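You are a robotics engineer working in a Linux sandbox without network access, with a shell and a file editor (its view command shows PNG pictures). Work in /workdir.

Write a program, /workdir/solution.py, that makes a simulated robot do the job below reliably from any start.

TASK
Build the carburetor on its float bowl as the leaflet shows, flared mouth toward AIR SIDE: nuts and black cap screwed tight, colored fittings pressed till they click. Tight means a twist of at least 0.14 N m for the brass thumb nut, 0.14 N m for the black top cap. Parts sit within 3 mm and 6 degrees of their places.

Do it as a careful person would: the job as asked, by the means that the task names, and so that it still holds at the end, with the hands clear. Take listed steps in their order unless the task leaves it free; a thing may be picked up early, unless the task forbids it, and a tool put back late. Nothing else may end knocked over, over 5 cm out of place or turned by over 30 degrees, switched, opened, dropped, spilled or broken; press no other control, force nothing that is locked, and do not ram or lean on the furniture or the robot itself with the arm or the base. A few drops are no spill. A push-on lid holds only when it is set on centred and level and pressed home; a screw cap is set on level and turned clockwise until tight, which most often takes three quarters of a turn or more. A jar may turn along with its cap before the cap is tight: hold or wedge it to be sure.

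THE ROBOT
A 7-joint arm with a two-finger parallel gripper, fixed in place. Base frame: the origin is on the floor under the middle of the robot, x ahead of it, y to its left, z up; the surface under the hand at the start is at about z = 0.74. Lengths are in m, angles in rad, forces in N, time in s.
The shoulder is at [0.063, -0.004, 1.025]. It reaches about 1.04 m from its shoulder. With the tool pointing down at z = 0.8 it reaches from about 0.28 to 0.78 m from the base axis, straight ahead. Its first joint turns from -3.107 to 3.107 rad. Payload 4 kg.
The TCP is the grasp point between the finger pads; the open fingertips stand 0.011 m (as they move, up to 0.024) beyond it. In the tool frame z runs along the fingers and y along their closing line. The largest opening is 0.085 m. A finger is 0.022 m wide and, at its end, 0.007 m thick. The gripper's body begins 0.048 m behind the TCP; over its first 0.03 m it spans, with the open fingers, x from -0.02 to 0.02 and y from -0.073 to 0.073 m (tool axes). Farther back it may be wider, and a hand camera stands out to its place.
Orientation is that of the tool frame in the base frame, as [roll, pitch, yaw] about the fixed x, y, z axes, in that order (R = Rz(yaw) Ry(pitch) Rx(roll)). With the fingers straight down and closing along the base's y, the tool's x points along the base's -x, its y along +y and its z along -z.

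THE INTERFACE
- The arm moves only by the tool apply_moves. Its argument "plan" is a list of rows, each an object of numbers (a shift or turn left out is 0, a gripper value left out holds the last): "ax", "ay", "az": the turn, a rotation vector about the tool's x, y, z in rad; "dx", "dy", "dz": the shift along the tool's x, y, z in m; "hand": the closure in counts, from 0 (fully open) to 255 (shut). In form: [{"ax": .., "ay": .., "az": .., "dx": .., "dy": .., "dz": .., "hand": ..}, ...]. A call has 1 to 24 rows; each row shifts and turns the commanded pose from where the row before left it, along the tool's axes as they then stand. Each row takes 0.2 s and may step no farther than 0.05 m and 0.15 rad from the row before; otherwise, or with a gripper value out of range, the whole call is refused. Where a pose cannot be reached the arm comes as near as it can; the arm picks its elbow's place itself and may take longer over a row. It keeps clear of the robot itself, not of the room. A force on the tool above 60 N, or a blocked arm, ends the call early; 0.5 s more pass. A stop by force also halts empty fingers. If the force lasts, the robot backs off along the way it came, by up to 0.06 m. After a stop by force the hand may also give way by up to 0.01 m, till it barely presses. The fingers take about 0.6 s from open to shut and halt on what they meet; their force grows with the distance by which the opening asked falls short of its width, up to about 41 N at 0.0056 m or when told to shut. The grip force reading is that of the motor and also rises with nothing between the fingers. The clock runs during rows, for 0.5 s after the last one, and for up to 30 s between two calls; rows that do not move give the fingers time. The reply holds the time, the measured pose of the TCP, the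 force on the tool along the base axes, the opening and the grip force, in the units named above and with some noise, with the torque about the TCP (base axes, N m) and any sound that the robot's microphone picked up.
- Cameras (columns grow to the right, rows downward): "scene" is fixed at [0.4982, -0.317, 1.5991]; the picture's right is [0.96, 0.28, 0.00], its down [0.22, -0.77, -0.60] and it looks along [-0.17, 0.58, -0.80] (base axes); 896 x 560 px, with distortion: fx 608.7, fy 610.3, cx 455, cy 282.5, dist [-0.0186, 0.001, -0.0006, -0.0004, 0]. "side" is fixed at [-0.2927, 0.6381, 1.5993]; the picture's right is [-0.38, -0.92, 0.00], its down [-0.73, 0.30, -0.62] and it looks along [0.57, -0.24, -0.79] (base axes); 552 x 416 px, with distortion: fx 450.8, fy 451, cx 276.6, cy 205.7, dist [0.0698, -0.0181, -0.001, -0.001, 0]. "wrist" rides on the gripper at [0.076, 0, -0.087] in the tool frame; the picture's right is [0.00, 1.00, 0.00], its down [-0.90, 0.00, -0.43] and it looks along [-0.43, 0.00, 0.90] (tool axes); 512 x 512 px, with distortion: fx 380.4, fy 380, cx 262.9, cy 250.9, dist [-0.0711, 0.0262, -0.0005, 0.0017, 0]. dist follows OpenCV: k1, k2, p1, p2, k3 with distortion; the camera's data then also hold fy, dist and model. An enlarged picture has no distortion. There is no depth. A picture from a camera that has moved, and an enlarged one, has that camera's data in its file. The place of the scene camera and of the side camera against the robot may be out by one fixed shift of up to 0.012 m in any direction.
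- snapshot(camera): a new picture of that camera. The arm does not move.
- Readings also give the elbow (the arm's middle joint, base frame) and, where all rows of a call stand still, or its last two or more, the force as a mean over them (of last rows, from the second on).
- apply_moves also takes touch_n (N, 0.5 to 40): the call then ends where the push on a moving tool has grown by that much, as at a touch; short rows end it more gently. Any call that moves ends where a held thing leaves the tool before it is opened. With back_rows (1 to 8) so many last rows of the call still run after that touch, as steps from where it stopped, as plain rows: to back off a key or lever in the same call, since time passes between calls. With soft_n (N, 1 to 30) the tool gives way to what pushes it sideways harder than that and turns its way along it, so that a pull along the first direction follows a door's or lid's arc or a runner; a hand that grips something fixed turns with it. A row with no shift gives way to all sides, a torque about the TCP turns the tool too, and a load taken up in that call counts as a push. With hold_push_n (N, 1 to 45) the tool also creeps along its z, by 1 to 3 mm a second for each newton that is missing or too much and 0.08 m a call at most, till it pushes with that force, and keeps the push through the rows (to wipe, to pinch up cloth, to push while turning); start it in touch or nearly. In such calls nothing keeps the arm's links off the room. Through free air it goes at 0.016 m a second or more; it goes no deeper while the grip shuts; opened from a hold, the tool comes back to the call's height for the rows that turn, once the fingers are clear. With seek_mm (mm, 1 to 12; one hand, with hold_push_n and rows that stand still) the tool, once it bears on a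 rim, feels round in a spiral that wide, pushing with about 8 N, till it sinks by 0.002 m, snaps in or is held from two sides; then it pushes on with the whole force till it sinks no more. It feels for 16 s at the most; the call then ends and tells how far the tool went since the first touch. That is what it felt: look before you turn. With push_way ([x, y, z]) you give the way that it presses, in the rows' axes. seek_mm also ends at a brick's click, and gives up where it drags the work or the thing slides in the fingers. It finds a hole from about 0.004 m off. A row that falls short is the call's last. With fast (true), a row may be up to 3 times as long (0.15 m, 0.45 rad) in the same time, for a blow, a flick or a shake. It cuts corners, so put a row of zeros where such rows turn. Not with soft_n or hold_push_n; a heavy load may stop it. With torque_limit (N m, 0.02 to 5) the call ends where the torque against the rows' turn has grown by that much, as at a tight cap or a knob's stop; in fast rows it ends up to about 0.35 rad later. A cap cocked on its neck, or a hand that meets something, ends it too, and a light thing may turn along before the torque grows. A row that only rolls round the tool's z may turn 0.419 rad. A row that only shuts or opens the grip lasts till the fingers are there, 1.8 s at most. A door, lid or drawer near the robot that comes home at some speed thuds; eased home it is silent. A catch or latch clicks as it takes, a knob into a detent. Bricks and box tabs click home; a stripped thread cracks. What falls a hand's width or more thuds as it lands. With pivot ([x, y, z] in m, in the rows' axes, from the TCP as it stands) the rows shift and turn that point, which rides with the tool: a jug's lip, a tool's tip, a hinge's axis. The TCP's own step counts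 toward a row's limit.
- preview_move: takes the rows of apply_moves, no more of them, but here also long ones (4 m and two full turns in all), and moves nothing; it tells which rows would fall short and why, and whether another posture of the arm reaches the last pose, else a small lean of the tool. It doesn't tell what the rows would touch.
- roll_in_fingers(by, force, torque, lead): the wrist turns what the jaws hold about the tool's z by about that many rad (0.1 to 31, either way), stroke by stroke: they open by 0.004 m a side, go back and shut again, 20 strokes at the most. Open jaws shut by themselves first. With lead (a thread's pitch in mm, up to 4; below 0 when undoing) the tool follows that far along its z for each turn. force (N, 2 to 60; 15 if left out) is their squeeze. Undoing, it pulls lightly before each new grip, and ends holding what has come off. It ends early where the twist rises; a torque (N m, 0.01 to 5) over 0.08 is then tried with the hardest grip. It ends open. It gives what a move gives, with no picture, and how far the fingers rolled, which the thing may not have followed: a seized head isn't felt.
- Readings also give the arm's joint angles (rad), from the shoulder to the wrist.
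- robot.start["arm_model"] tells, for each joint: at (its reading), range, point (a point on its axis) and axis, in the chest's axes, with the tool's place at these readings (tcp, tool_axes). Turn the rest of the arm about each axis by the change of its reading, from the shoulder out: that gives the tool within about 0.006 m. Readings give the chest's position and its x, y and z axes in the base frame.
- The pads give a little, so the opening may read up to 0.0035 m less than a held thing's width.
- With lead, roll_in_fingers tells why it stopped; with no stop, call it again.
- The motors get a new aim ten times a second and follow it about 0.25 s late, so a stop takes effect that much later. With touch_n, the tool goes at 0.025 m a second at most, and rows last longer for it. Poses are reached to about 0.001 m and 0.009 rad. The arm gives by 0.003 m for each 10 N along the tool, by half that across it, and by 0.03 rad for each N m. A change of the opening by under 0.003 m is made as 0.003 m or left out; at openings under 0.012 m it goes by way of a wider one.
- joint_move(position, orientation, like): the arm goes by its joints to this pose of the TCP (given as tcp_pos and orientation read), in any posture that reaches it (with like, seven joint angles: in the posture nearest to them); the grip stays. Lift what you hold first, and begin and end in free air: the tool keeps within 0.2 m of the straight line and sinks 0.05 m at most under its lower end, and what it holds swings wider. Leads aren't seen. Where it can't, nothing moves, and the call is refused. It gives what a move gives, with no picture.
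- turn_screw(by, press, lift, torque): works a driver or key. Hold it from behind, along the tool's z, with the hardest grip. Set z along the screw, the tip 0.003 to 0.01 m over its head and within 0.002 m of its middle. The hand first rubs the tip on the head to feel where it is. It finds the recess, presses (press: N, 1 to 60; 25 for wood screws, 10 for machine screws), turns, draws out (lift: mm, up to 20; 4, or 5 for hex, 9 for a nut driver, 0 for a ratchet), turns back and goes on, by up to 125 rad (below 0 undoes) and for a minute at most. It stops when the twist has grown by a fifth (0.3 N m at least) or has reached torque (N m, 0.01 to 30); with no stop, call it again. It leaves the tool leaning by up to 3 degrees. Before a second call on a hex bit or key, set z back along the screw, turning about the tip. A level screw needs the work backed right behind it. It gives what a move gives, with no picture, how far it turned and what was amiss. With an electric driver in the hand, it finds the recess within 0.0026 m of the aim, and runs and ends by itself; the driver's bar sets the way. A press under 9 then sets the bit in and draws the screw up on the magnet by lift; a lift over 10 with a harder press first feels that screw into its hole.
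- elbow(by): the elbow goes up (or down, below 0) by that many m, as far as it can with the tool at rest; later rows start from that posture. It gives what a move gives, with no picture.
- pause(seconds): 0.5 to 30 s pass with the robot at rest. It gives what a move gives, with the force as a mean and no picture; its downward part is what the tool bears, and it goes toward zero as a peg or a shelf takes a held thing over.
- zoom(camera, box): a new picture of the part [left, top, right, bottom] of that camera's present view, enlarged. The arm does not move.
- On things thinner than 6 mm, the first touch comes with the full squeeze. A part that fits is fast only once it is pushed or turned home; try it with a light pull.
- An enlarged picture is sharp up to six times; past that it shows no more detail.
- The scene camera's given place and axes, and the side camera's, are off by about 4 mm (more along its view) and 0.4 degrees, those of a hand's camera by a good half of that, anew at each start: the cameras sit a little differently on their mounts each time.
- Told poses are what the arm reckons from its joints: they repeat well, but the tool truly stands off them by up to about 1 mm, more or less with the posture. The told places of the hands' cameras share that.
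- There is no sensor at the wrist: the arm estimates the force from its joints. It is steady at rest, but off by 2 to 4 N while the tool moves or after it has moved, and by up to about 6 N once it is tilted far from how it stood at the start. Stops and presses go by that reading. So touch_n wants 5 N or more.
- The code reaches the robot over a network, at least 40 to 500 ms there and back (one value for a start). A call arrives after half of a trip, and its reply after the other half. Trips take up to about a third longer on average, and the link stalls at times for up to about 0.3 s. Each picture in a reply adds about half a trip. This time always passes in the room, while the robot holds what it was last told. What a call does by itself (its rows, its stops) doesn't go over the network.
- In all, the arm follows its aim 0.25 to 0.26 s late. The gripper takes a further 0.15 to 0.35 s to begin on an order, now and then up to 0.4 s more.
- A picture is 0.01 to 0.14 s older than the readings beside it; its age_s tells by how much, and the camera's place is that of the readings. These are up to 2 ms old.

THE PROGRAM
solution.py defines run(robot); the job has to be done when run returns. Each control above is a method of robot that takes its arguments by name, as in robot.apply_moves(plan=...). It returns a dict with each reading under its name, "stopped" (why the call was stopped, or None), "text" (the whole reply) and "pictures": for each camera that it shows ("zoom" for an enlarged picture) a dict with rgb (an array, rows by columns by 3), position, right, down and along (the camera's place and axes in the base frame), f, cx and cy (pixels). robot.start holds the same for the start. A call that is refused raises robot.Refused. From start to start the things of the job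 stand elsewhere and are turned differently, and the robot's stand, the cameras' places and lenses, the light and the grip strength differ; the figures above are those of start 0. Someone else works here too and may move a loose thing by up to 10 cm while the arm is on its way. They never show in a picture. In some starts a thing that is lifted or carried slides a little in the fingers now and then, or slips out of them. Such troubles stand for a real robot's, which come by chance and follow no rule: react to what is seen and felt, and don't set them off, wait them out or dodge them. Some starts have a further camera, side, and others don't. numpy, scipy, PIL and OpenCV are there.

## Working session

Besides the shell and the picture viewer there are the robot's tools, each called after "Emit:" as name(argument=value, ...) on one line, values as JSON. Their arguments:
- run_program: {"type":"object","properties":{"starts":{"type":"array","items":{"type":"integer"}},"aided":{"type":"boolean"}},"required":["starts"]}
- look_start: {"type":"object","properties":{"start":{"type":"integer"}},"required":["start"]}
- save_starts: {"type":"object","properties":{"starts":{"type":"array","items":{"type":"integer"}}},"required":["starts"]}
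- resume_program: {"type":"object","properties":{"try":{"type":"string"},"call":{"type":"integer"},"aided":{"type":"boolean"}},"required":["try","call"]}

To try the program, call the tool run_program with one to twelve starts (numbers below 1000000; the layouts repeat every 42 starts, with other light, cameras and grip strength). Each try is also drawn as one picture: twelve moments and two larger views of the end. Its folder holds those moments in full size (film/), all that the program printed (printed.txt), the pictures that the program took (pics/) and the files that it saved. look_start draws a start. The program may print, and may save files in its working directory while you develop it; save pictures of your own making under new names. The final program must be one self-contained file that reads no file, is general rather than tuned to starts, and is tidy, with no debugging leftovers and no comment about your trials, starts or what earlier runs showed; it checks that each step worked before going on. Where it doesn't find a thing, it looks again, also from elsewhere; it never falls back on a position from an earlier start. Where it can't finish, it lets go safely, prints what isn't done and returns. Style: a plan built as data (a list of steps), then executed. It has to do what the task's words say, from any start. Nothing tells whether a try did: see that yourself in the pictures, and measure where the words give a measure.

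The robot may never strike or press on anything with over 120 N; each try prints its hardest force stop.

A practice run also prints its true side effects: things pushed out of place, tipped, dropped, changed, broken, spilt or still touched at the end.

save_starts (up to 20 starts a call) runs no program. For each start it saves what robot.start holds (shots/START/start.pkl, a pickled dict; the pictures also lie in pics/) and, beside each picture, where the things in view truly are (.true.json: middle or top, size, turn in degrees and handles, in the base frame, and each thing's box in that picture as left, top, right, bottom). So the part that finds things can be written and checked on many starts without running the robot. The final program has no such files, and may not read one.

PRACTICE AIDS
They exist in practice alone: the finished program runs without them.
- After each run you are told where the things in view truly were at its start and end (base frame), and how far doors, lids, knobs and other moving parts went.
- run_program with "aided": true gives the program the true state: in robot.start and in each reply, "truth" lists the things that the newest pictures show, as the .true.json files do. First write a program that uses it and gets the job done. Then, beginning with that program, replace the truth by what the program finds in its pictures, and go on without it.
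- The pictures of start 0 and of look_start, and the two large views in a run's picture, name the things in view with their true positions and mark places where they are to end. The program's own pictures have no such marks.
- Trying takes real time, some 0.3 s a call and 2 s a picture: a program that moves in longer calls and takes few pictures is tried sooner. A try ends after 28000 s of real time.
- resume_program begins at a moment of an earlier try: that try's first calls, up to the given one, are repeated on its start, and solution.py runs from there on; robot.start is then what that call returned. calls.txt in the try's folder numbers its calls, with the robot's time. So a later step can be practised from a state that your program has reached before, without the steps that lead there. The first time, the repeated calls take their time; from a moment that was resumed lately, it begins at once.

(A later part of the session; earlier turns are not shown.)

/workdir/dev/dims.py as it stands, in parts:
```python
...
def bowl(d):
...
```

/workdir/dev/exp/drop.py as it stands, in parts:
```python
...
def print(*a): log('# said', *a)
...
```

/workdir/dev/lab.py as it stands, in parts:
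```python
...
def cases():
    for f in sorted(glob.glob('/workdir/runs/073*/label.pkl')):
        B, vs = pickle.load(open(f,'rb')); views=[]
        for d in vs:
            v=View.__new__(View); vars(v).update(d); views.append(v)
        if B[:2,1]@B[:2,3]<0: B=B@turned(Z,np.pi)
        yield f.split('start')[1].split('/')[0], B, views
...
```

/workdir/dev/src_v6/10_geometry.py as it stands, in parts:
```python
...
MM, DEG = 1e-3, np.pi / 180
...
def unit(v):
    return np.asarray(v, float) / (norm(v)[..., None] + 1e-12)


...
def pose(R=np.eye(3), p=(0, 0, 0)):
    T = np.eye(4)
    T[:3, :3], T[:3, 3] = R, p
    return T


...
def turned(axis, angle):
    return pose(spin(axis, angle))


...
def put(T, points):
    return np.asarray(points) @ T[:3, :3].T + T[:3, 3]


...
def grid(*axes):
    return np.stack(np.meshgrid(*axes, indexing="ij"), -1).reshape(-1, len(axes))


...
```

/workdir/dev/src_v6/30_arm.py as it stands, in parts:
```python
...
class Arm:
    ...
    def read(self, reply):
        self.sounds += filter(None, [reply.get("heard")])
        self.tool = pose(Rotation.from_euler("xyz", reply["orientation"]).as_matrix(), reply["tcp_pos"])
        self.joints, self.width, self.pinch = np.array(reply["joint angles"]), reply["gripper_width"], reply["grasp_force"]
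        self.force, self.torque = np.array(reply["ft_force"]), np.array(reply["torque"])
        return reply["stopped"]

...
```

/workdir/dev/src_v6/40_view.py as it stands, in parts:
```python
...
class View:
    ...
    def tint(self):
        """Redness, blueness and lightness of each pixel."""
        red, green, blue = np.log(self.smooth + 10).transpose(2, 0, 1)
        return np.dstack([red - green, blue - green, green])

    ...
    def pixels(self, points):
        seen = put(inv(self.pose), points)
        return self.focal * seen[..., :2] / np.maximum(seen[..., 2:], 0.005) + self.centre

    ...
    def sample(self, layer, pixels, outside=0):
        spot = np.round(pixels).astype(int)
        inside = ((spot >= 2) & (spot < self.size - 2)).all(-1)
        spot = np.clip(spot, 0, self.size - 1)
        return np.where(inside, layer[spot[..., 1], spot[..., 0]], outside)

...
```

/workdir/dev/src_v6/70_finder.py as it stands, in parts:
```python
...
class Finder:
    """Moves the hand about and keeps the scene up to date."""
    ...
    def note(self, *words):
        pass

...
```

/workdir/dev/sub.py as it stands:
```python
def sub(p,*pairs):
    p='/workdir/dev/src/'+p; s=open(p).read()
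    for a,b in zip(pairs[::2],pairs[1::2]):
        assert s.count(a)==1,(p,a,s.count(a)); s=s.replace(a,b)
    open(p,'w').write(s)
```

View /workdir/dev/a.png

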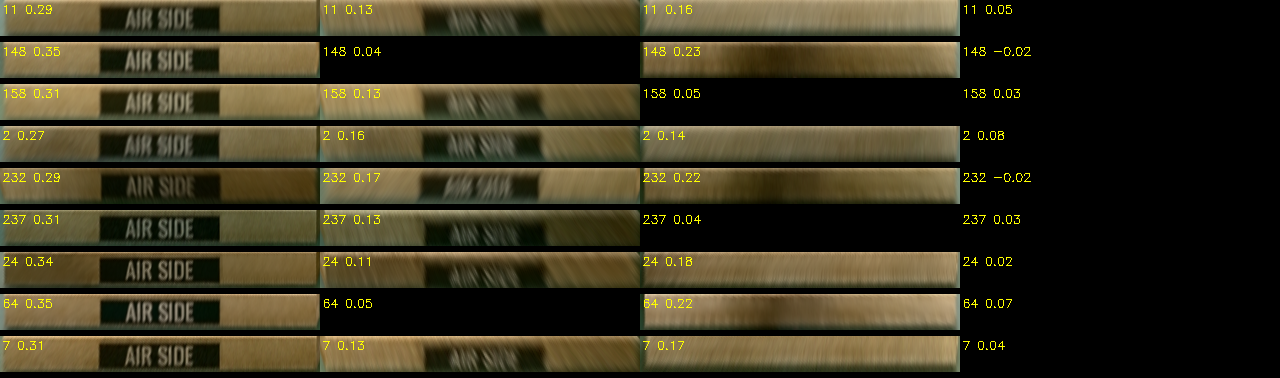

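```bash
cd /workdir && cat dev/lab.py && grep -n "def calibrate" -A 95 dev/src/70_finder.py
```

```text
exec(open('/workdir/dev/rl.py').read())
def cases():
    for f in sorted(glob.glob('/workdir/runs/073*/label.pkl')):
        B, vs = pickle.load(open(f,'rb')); views=[]
        for d in vs:
            v=View.__new__(View); vars(v).update(d); views.append(v)
        if B[:2,1]@B[:2,3]<0: B=B@turned(Z,np.pi)
        yield f.split('start')[1].split('/')[0], B, views
if __name__=='__main__':
    rows=[]
    for name,B,views in cases():
        halves=[]
        for T in (B,B@turned(Z,np.pi)):
            xs,zs=np.arange(-80,80,.5),np.arange(18,0,-.5)
            P=put(T,np.stack(np.broadcast_arrays(xs[None],-45.,zs[:,None]),-1)*MM)
            face=[-unit(v.pose[:3,3]-P.mean((0,1)))@T[:3,1] for v in views]; strips=[]
            for k in np.argsort(face)[::-1][:2]:
                v=views[k]; im=cv2.remap(v.rgb,v.pixels(P).astype(np.float32),None,cv2.INTER_LINEAR)[:,:,::-1].copy()
                if face[k]<0.08: im[:]=0
                cv2.putText(im,'%s %.2f'%(name,face[k]),(2,13),0,.4,(0,255,255),1); strips.append(im)
            halves+=strips
        rows.append(np.pad(np.hstack(halves),((0,6),(0,0),(0,0))))
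    cv2.imwrite('/workdir/dev/a.png',np.vstack(rows))
144:    def calibrate(self, bowl):
145-        """Measure the bowl, the table's height and the camera's error together; then see which side has the label."""
146-        views = self.views_of(bowl.corners, 7, 0.25)
147-        for widest in (12, 6, 20, 6):
148-            bowl.pose, met = fit(BOWL.shape, bowl.pose, views, (5, 5, 3, 0, 0, 3), mount=self.camera.error,
149-                                 reaches=np.r_[np.linspace(widest, 2, 15), 1.5, 1, 1, 0.7, 0.5, 0.5])
150-            if met > 0.8:
151-                break
152-        if met < 0.6:
153-            raise Trouble("the float bowl could not be measured")
154-        self.scene.table = bowl.pose[2, 3]
155-        shades = []
156-        for T in (bowl.pose, bowl.pose @ turned(Z, np.pi)):
157-            label, wood = (put(T, grid(xs, [-45], np.arange(7, 16, 2)) * MM) for xs in (np.arange(-28, 29), np.r_[-70:-40, 40:70]))
158-            facing = [view for view in views if unit(view.pose[:3, 3] - label.mean(0)) @ T[:3, 1] < -0.08]
159-            shade = [np.median(view.sample(view.tint[..., 2], view.pixels(label)))
160-                     - np.median(view.sample(view.tint[..., 2], view.pixels(wood))) for view in facing]
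161-            shades.append(np.median(shade) if shade else -0.3)
162-        if shades[1] < shades[0]:
163-            bowl.pose = bowl.pose @ turned(Z, np.pi)
164-        self.note("shades", shades)
165-
166-    def note(self, *words):
167-        pass
168-
169-    def survey(self):
170-        scene = self.scene
171-        for name, picture in self.robot.start["pictures"].items():
172-            if name != "wrist":
173-                scene.find_table([View(picture)])
174-        self.heading = heading_of(scene.top[norm(scene.top[:, :2]) < 0.9].mean(0))
175-        self.arm.slide(raised(self.arm.aim, 0.05))
176-        views = self.sweep()
177-        fixed = self.fixed_views()
178-        bowl = self.add(BOWL, views)
179-        if not bowl:
180-            raise Trouble("the float bowl was not found")
181-        bowl.loose = False
182-        scene.carve([(view, 6 * MM) for view in views] + [(view, 20 * MM) for view in fixed])
183-        self.calibrate(bowl)
184-        for view in views:
185-            view.pose = view.told @ twist(self.camera.error)
186-        for _ in range(2):
187-            scene.things += filter(None, [scene.find_stand(views + fixed, views)])
188-        rack = self.add(RACK, views)
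189-        if rack:
190-            rack.loose = False
191-            if rack.pose[:3, 0] @ bowl.pose[:3, 0] < 0:
192-                rack.pose = rack.pose @ turned(Z, np.pi)
193-        for kind in SEARCH_ORDER:
194-            for _ in range(sum(step.kind is kind for step in PLAN)):
195-                self.add(kind, views)
196-        scene.carve([(view, 6 * MM) for view in views] + [(view, 20 * MM) for view in fixed])
197-
198-    def best_fit(self, thing, poses, views, reaches):
199-        """Fit a thing from each of the poses; gives the best score with its share of edges met and its pose."""
200-        fits = []
201-        for T in poses:
202-            thing.pose = T
203-            met = self.measure(thing, views, reaches=reaches)
204-            shows_hole = thing.kind is FLOAT and abs(T[2, 2]) > 0.9  # on its side, a float has the same outline
205-            fits.append((met * self.scene.likeness(thing, views, self.scene.others(thing)) * (1 + 0.09 * shows_hole), met, thing.pose))
206-        self.note("examine", thing.kind.name, sorted([(round(float(s), 2), round(float(m), 2), round(T[2, 2], 1)) for s, m, T in fits])[::-1][:5])
207-        return max(fits, key=lambda entry: entry[0])
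208-
209-    def examine(self, thing):
210-        """Look at a loose part closely and mend its pose and its score."""
211-        kind, others, before = thing.kind, self.scene.others(thing), thing.score
212-        views = self.views_of(ball(thing.middle, kind.shape.reach + 8 * MM), 2, 0.18 + kind.shape.reach)
213-        if not views:
214-            thing.score = 0
215-            return
216-        poses = [thing.pose] + [guess.pose for guess in self.scene.match_at(views[0], views[0].pixels(thing.middle), kind, others)]
217-        poses += [swung(T, kind.shape, np.pi) for T in poses if kind.sides == 1 or kind.sides == 0 and abs(T[2, 2]) < 0.9]
218-        score, met, T = self.best_fit(thing, poses, views, REACHES)
219-        if kind is SLIDE and abs(T[2, 2]) < 0.5:  # lying, it mirrors edges that draw the fit off its outline
220-            poses = [shift(aside * MM * np.cross(Z, T[:3, 2])) @ swung(T, kind.shape, turn * DEG)
221-                     for aside, turn in product(range(-6, 7, 2), (-4, 0, 4, 176, 180, 184))]
222-            score, met, T = self.best_fit(thing, poses, views, REACHES[3:])
223-        thing.pose, thing.score = T, max(score, 0.85 * before * met)
224-        if met < 0.75:
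225-            self.examine_perched(thing, max(met + 0.15, 0.65))
226-
227-    def examine_perched(self, thing, needed):
228-        """See if a part leans or lies on something: a pose like that is taken if it meets the needed share of edges."""
229-        shape, others = thing.kind.shape, self.scene.others(thing)
230-        views = self.views_of(ball(thing.middle + 15 * MM * Z, shape.reach + 25 * MM), 3, 0.19 + shape.reach)
231-        for T in perches(thing, views, others) if len(views) > 1 else ():
232-            guess = Thing(thing.kind, T)
233-            guess.pose, met = fit(shape, T, views, (3, 3, 3, 6, 6, 6), screens=self.screens(thing), reaches=REACHES)
234-            score = met * self.scene.likeness(guess, views, others)
235-            self.note("perched", score, met, guess.pose[2, 2], (guess.middle[2] - self.scene.table) / MM)
236-            if met > needed and score > LIKELY and lowest(shape, guess.pose) > self.scene.table - 3 * MM:
237-                thing.pose, thing.score, needed = guess.pose, max(score, thing.score), met
238-
239-    def candidates(self, kind, known):
```

```bash
cd /workdir && cat > dev/lab2.py <<'EOF'
import sys
sys.argv=['x']
src=open('/workdir/dev/lab.py').read().split("if __name__")[0]
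exec(src)
def ends(T, views):
    out=[]
    for view in views:
        mid=put(T,np.array([0,-45,10.])*MM)
        face=-unit(view.pose[:3,3]-mid)@T[:3,1]
        if face<0.08: continue
        def shade(xs):
            P=put(T,grid(xs,[-45],np.arange(7,14))*MM)
            return np.median(view.sample(view.tint[...,2],view.pixels(P)))
        e=[shade(s*np.arange(22,29))-shade(s*np.arange(33,40)) for s in (-1,1)]
        out.append((round(float(face),2),round(float(e[0]),2),round(float(e[1]),2)))
    return sorted(out)[::-1]
for name,B,views in cases():
    print(name,'LABEL',ends(B,views)); print('    other',ends(B@turned(Z,np.pi),views))
EOF
python3 dev/lab2.py; grep -n "def views_of" -A 32 dev/src/70_finder.py; grep -n "self.tint" -B3 -A3 dev/src/*.py | head -40
```

```text
11 LABEL [(0.3, -1.33, -1.36), (0.13, -1.05, -0.81)]
    other [(0.16, 0.02, -0.07)]
148 LABEL [(0.35, -1.43, -1.43)]
    other [(0.23, -0.31, -0.09)]
158 LABEL [(0.31, -1.3, -1.35), (0.13, -1.02, -0.87)]
    other []
2 LABEL [(0.27, -1.22, -1.38), (0.17, -1.08, -1.17)]
    other [(0.14, -0.06, -0.02)]
232 LABEL [(0.29, -1.3, -1.12), (0.17, -1.2, -1.27)]
    other [(0.22, -0.27, -0.16)]
237 LABEL [(0.31, -1.41, -1.4), (0.13, -0.9, -0.61)]
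    other []
24 LABEL [(0.34, -1.24, -1.42), (0.11, -0.78, -0.82)]
    other [(0.18, -0.01, -0.05)]
64 LABEL [(0.36, -1.49, -1.51)]
    other [(0.23, -0.25, -0.09)]
7 LABEL [(0.31, -1.37, -1.37), (0.13, -1.01, -0.96)]
    other [(0.17, 0.0, -0.07)]
75:    def views_of(self, points, count, distance):
76-        """Enlarged pictures of the points, from sides that differ."""
77-        middle, space, hand = points.mean(0), Space(self.scene), self.hand()
78-        choices = list(product(np.arange(-150, 151, 30) * DEG, (-0.2, 0, 0.2, 0.445, 0.7, 0.95), (0, 0.05, 0.12)))
79-        tools = np.array([self.camera.gaze(middle, self.arm.outward(middle) + turn, lean, distance + more)
80-                          for turn, lean, more in choices])
81-        rays = (tools @ self.camera.mount)[:, :3, 2]
82-        cost = self.arm.solve(tools)[1] + 4 * np.array(choices)[:, 2] + 0.5 * abs(between(rays, -Z) - 0.45)
83-        round_about = space.points - middle
84-        round_about = round_about[(norm(round_about) > norm(points - middle).max() + 3 * MM) & (norm(round_about) < distance)]
85-        cost += [3 * (norm(np.cross(round_about[round_about @ ray < 0], ray)) < 12 * MM).any() for ray in rays]
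86-        views, fresh = [], 1 - 0.1 * between(tools[:, :3, 0], self.arm.tool[:3, 0])
87-        while len(views) < count and np.isfinite(cost.min()):
88-            k = (cost - fresh).argmin()
89-            cost[k] = np.inf
90-            if not space.clear([tools[k]], hand, 0.015):
91-                continue
92-            self.travel(tools[k])
93-            views.append(self.camera.look(points))
94-            apart = between(rays, rays[k]) + 0.3 * between(tools[:, :3, 0], tools[k, :3, 0])
95-            fresh = apart if len(views) == 1 else np.minimum(fresh, apart)
96-        return views
97-
98-    def sweep(self, aside=0.0, out=0.0):
99-        """Pictures of the whole table from high above."""
100-        views = []
101-        for turn, far in SURVEY:
102-            heading = self.heading + (turn + aside) * DEG
103-            T = self.camera.gaze(level(heading) * (0.55 + 0.25 * far + out) + self.scene.table * Z, heading,
104-                                 0.445 + 0.3 * far + out, 0.5 + 0.05 * far)
105-            if self.scene.things:
106-                self.travel(T)
107-            else:
dev/src/40_view.py-32-    @cached_property
dev/src/40_view.py-33-    def colours(self):
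dev/src/40_view.py-34-        """Which pixels can be of which colour, judged against the table's tone."""
dev/src/40_view.py:35:        red, blue, light = (self.tint - self.tone).transpose(2, 0, 1)
dev/src/40_view.py-36-        mint = (red - 0.3 * light < -0.3) & (blue < 0.1)
dev/src/40_view.py-37-        table = (red < 0.1) & (blue < 0.2) & ~mint
dev/src/40_view.py-38-        return {"table": table, "mint": mint, "blue": blue > 0.3, "red": (red > 0.95) & (blue > -0.75),
```

```bash
cd /workdir && python3 - <<'EOF'
import sys
sys.path.insert(0,'dev')
from sub import sub
s=open('dev/src/70_finder.py').read()
a=s.index("        shades = []\n        for T in (bowl.pose")
b=s.index("    def note(self, *words):")
new='''        ways = (bowl.pose, bowl.pose @ turned(Z, np.pi))
        self.note("shades", [self.label_shade(T, views) for T in ways])
        bowl.pose = min(ways, key=lambda T: self.label_shade(T, views))

    @staticmethod
    def label_shade(T, views):
        """How light the ends of the AIR SIDE label are against the wood beside them, if the bowl stands at T."""
        def slant(view):
            return unit(view.pose[:3, 3] - put(T, -45 * MM * Y)) @ T[:3, 1]

        def shade(xs):
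            return np.median(view.sample(view.tint[..., 2], view.pixels(put(T, grid(xs, [-45], np.arange(7, 14)) * MM))))

        view = min(views, key=slant)
        if slant(view) > -0.08:
            return -0.55  # out of sight: darker than bare wood, lighter than a label
        return max(shade(end * np.arange(22, 29)) - shade(end * np.arange(33, 40)) for end in (-1, 1))

'''
open('dev/src/70_finder.py','w').write(s[:a]+new+s[b:])
EOF
grep -n "^X, Y, Z\|^X =\|Y, Z =" dev/src/*.py; cat dev/rl.py | head -20; python3 dev/final.py; awk 'length>135' solution.py; grep -n "note\|truth\|pickle" solution.py; cat > dev/lab3.py <<'EOF'
src=open('/workdir/dev/lab.py').read().split("if __name__")[0]
exec(src)
for name,B,views in cases():
    print(name,[round(float(Finder.label_shade(T,views)),2) for T in (B,B@turned(Z,np.pi))])
EOF
python3 dev/lab3.py; wc -l solution.py
```

```text
dev/src/10_geometry.py:21:X, Y, Z = np.eye(3)
"load a run: views by Tap number"
import glob,pickle,json,zlib,numpy as np,cv2,os,re
exec(''.join(open(f).read() for f in sorted(glob.glob('/workdir/dev/src/*.py'))))
np.set_printoptions(precision=2,suppress=True,linewidth=200)
KN = {k.name: k for k in list(globals().values()) if isinstance(k, Kind)}
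class Run:
    def __init__(s,name):
        s.dir=sorted(glob.glob('/workdir/runs/%s*'%name))[0]; s.fits=pickle.load(open(s.dir+'/fits.pkl','rb'))
        s.js={f:json.load(open(f)) for f in glob.glob(s.dir+'/pics/*.json') if 'true' not in f and ('zoom' in f or 'wrist' in f)}
        s.poses={n:P for f in s.fits for n,P in f[5]}
        calls=[l.split() for l in open(s.dir+'/calls.txt') if l[0].isdigit()]
        txt=open(s.dir+'/log.txt').read(); logged={int(x) for x in re.findall(r'^  (\d+) ',txt,re.M)}; last=int(re.findall(r'calls (\d+)',txt)[-1])
        s.shots=[n for n in range(min(logged),last+1) if n not in logged]
        s.files=sorted(glob.glob(s.dir+'/pics/*.png'),key=lambda f:int(os.path.basename(f).split('_')[0]))
        s.files=[f for f in s.files if not os.path.basename(f).startswith('000')]; s.files=s.files[-len(s.shots):]
    def file(s,n): return s.files[s.shots.index(n)-len(s.shots)]
    def view(s,n):
        f=s.file(n); j=json.load(open(f[:-3]+'json')); j['rgb']=cv2.imread(f)[:,:,::-1].copy(); v=View(j)
        if n in s.poses: v.pose=s.poses[n]
        return v
11 [-1.33, 0.02]
148 [-1.43, -0.09]
158 [-1.3, -0.55]
2 [-1.22, -0.02]
232 [-1.12, -0.16]
237 [-1.4, -0.55]
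24 [-1.24, -0.01]
64 [-1.49, -0.09]
7 [-1.37, 0.0]
2080 solution.py
```

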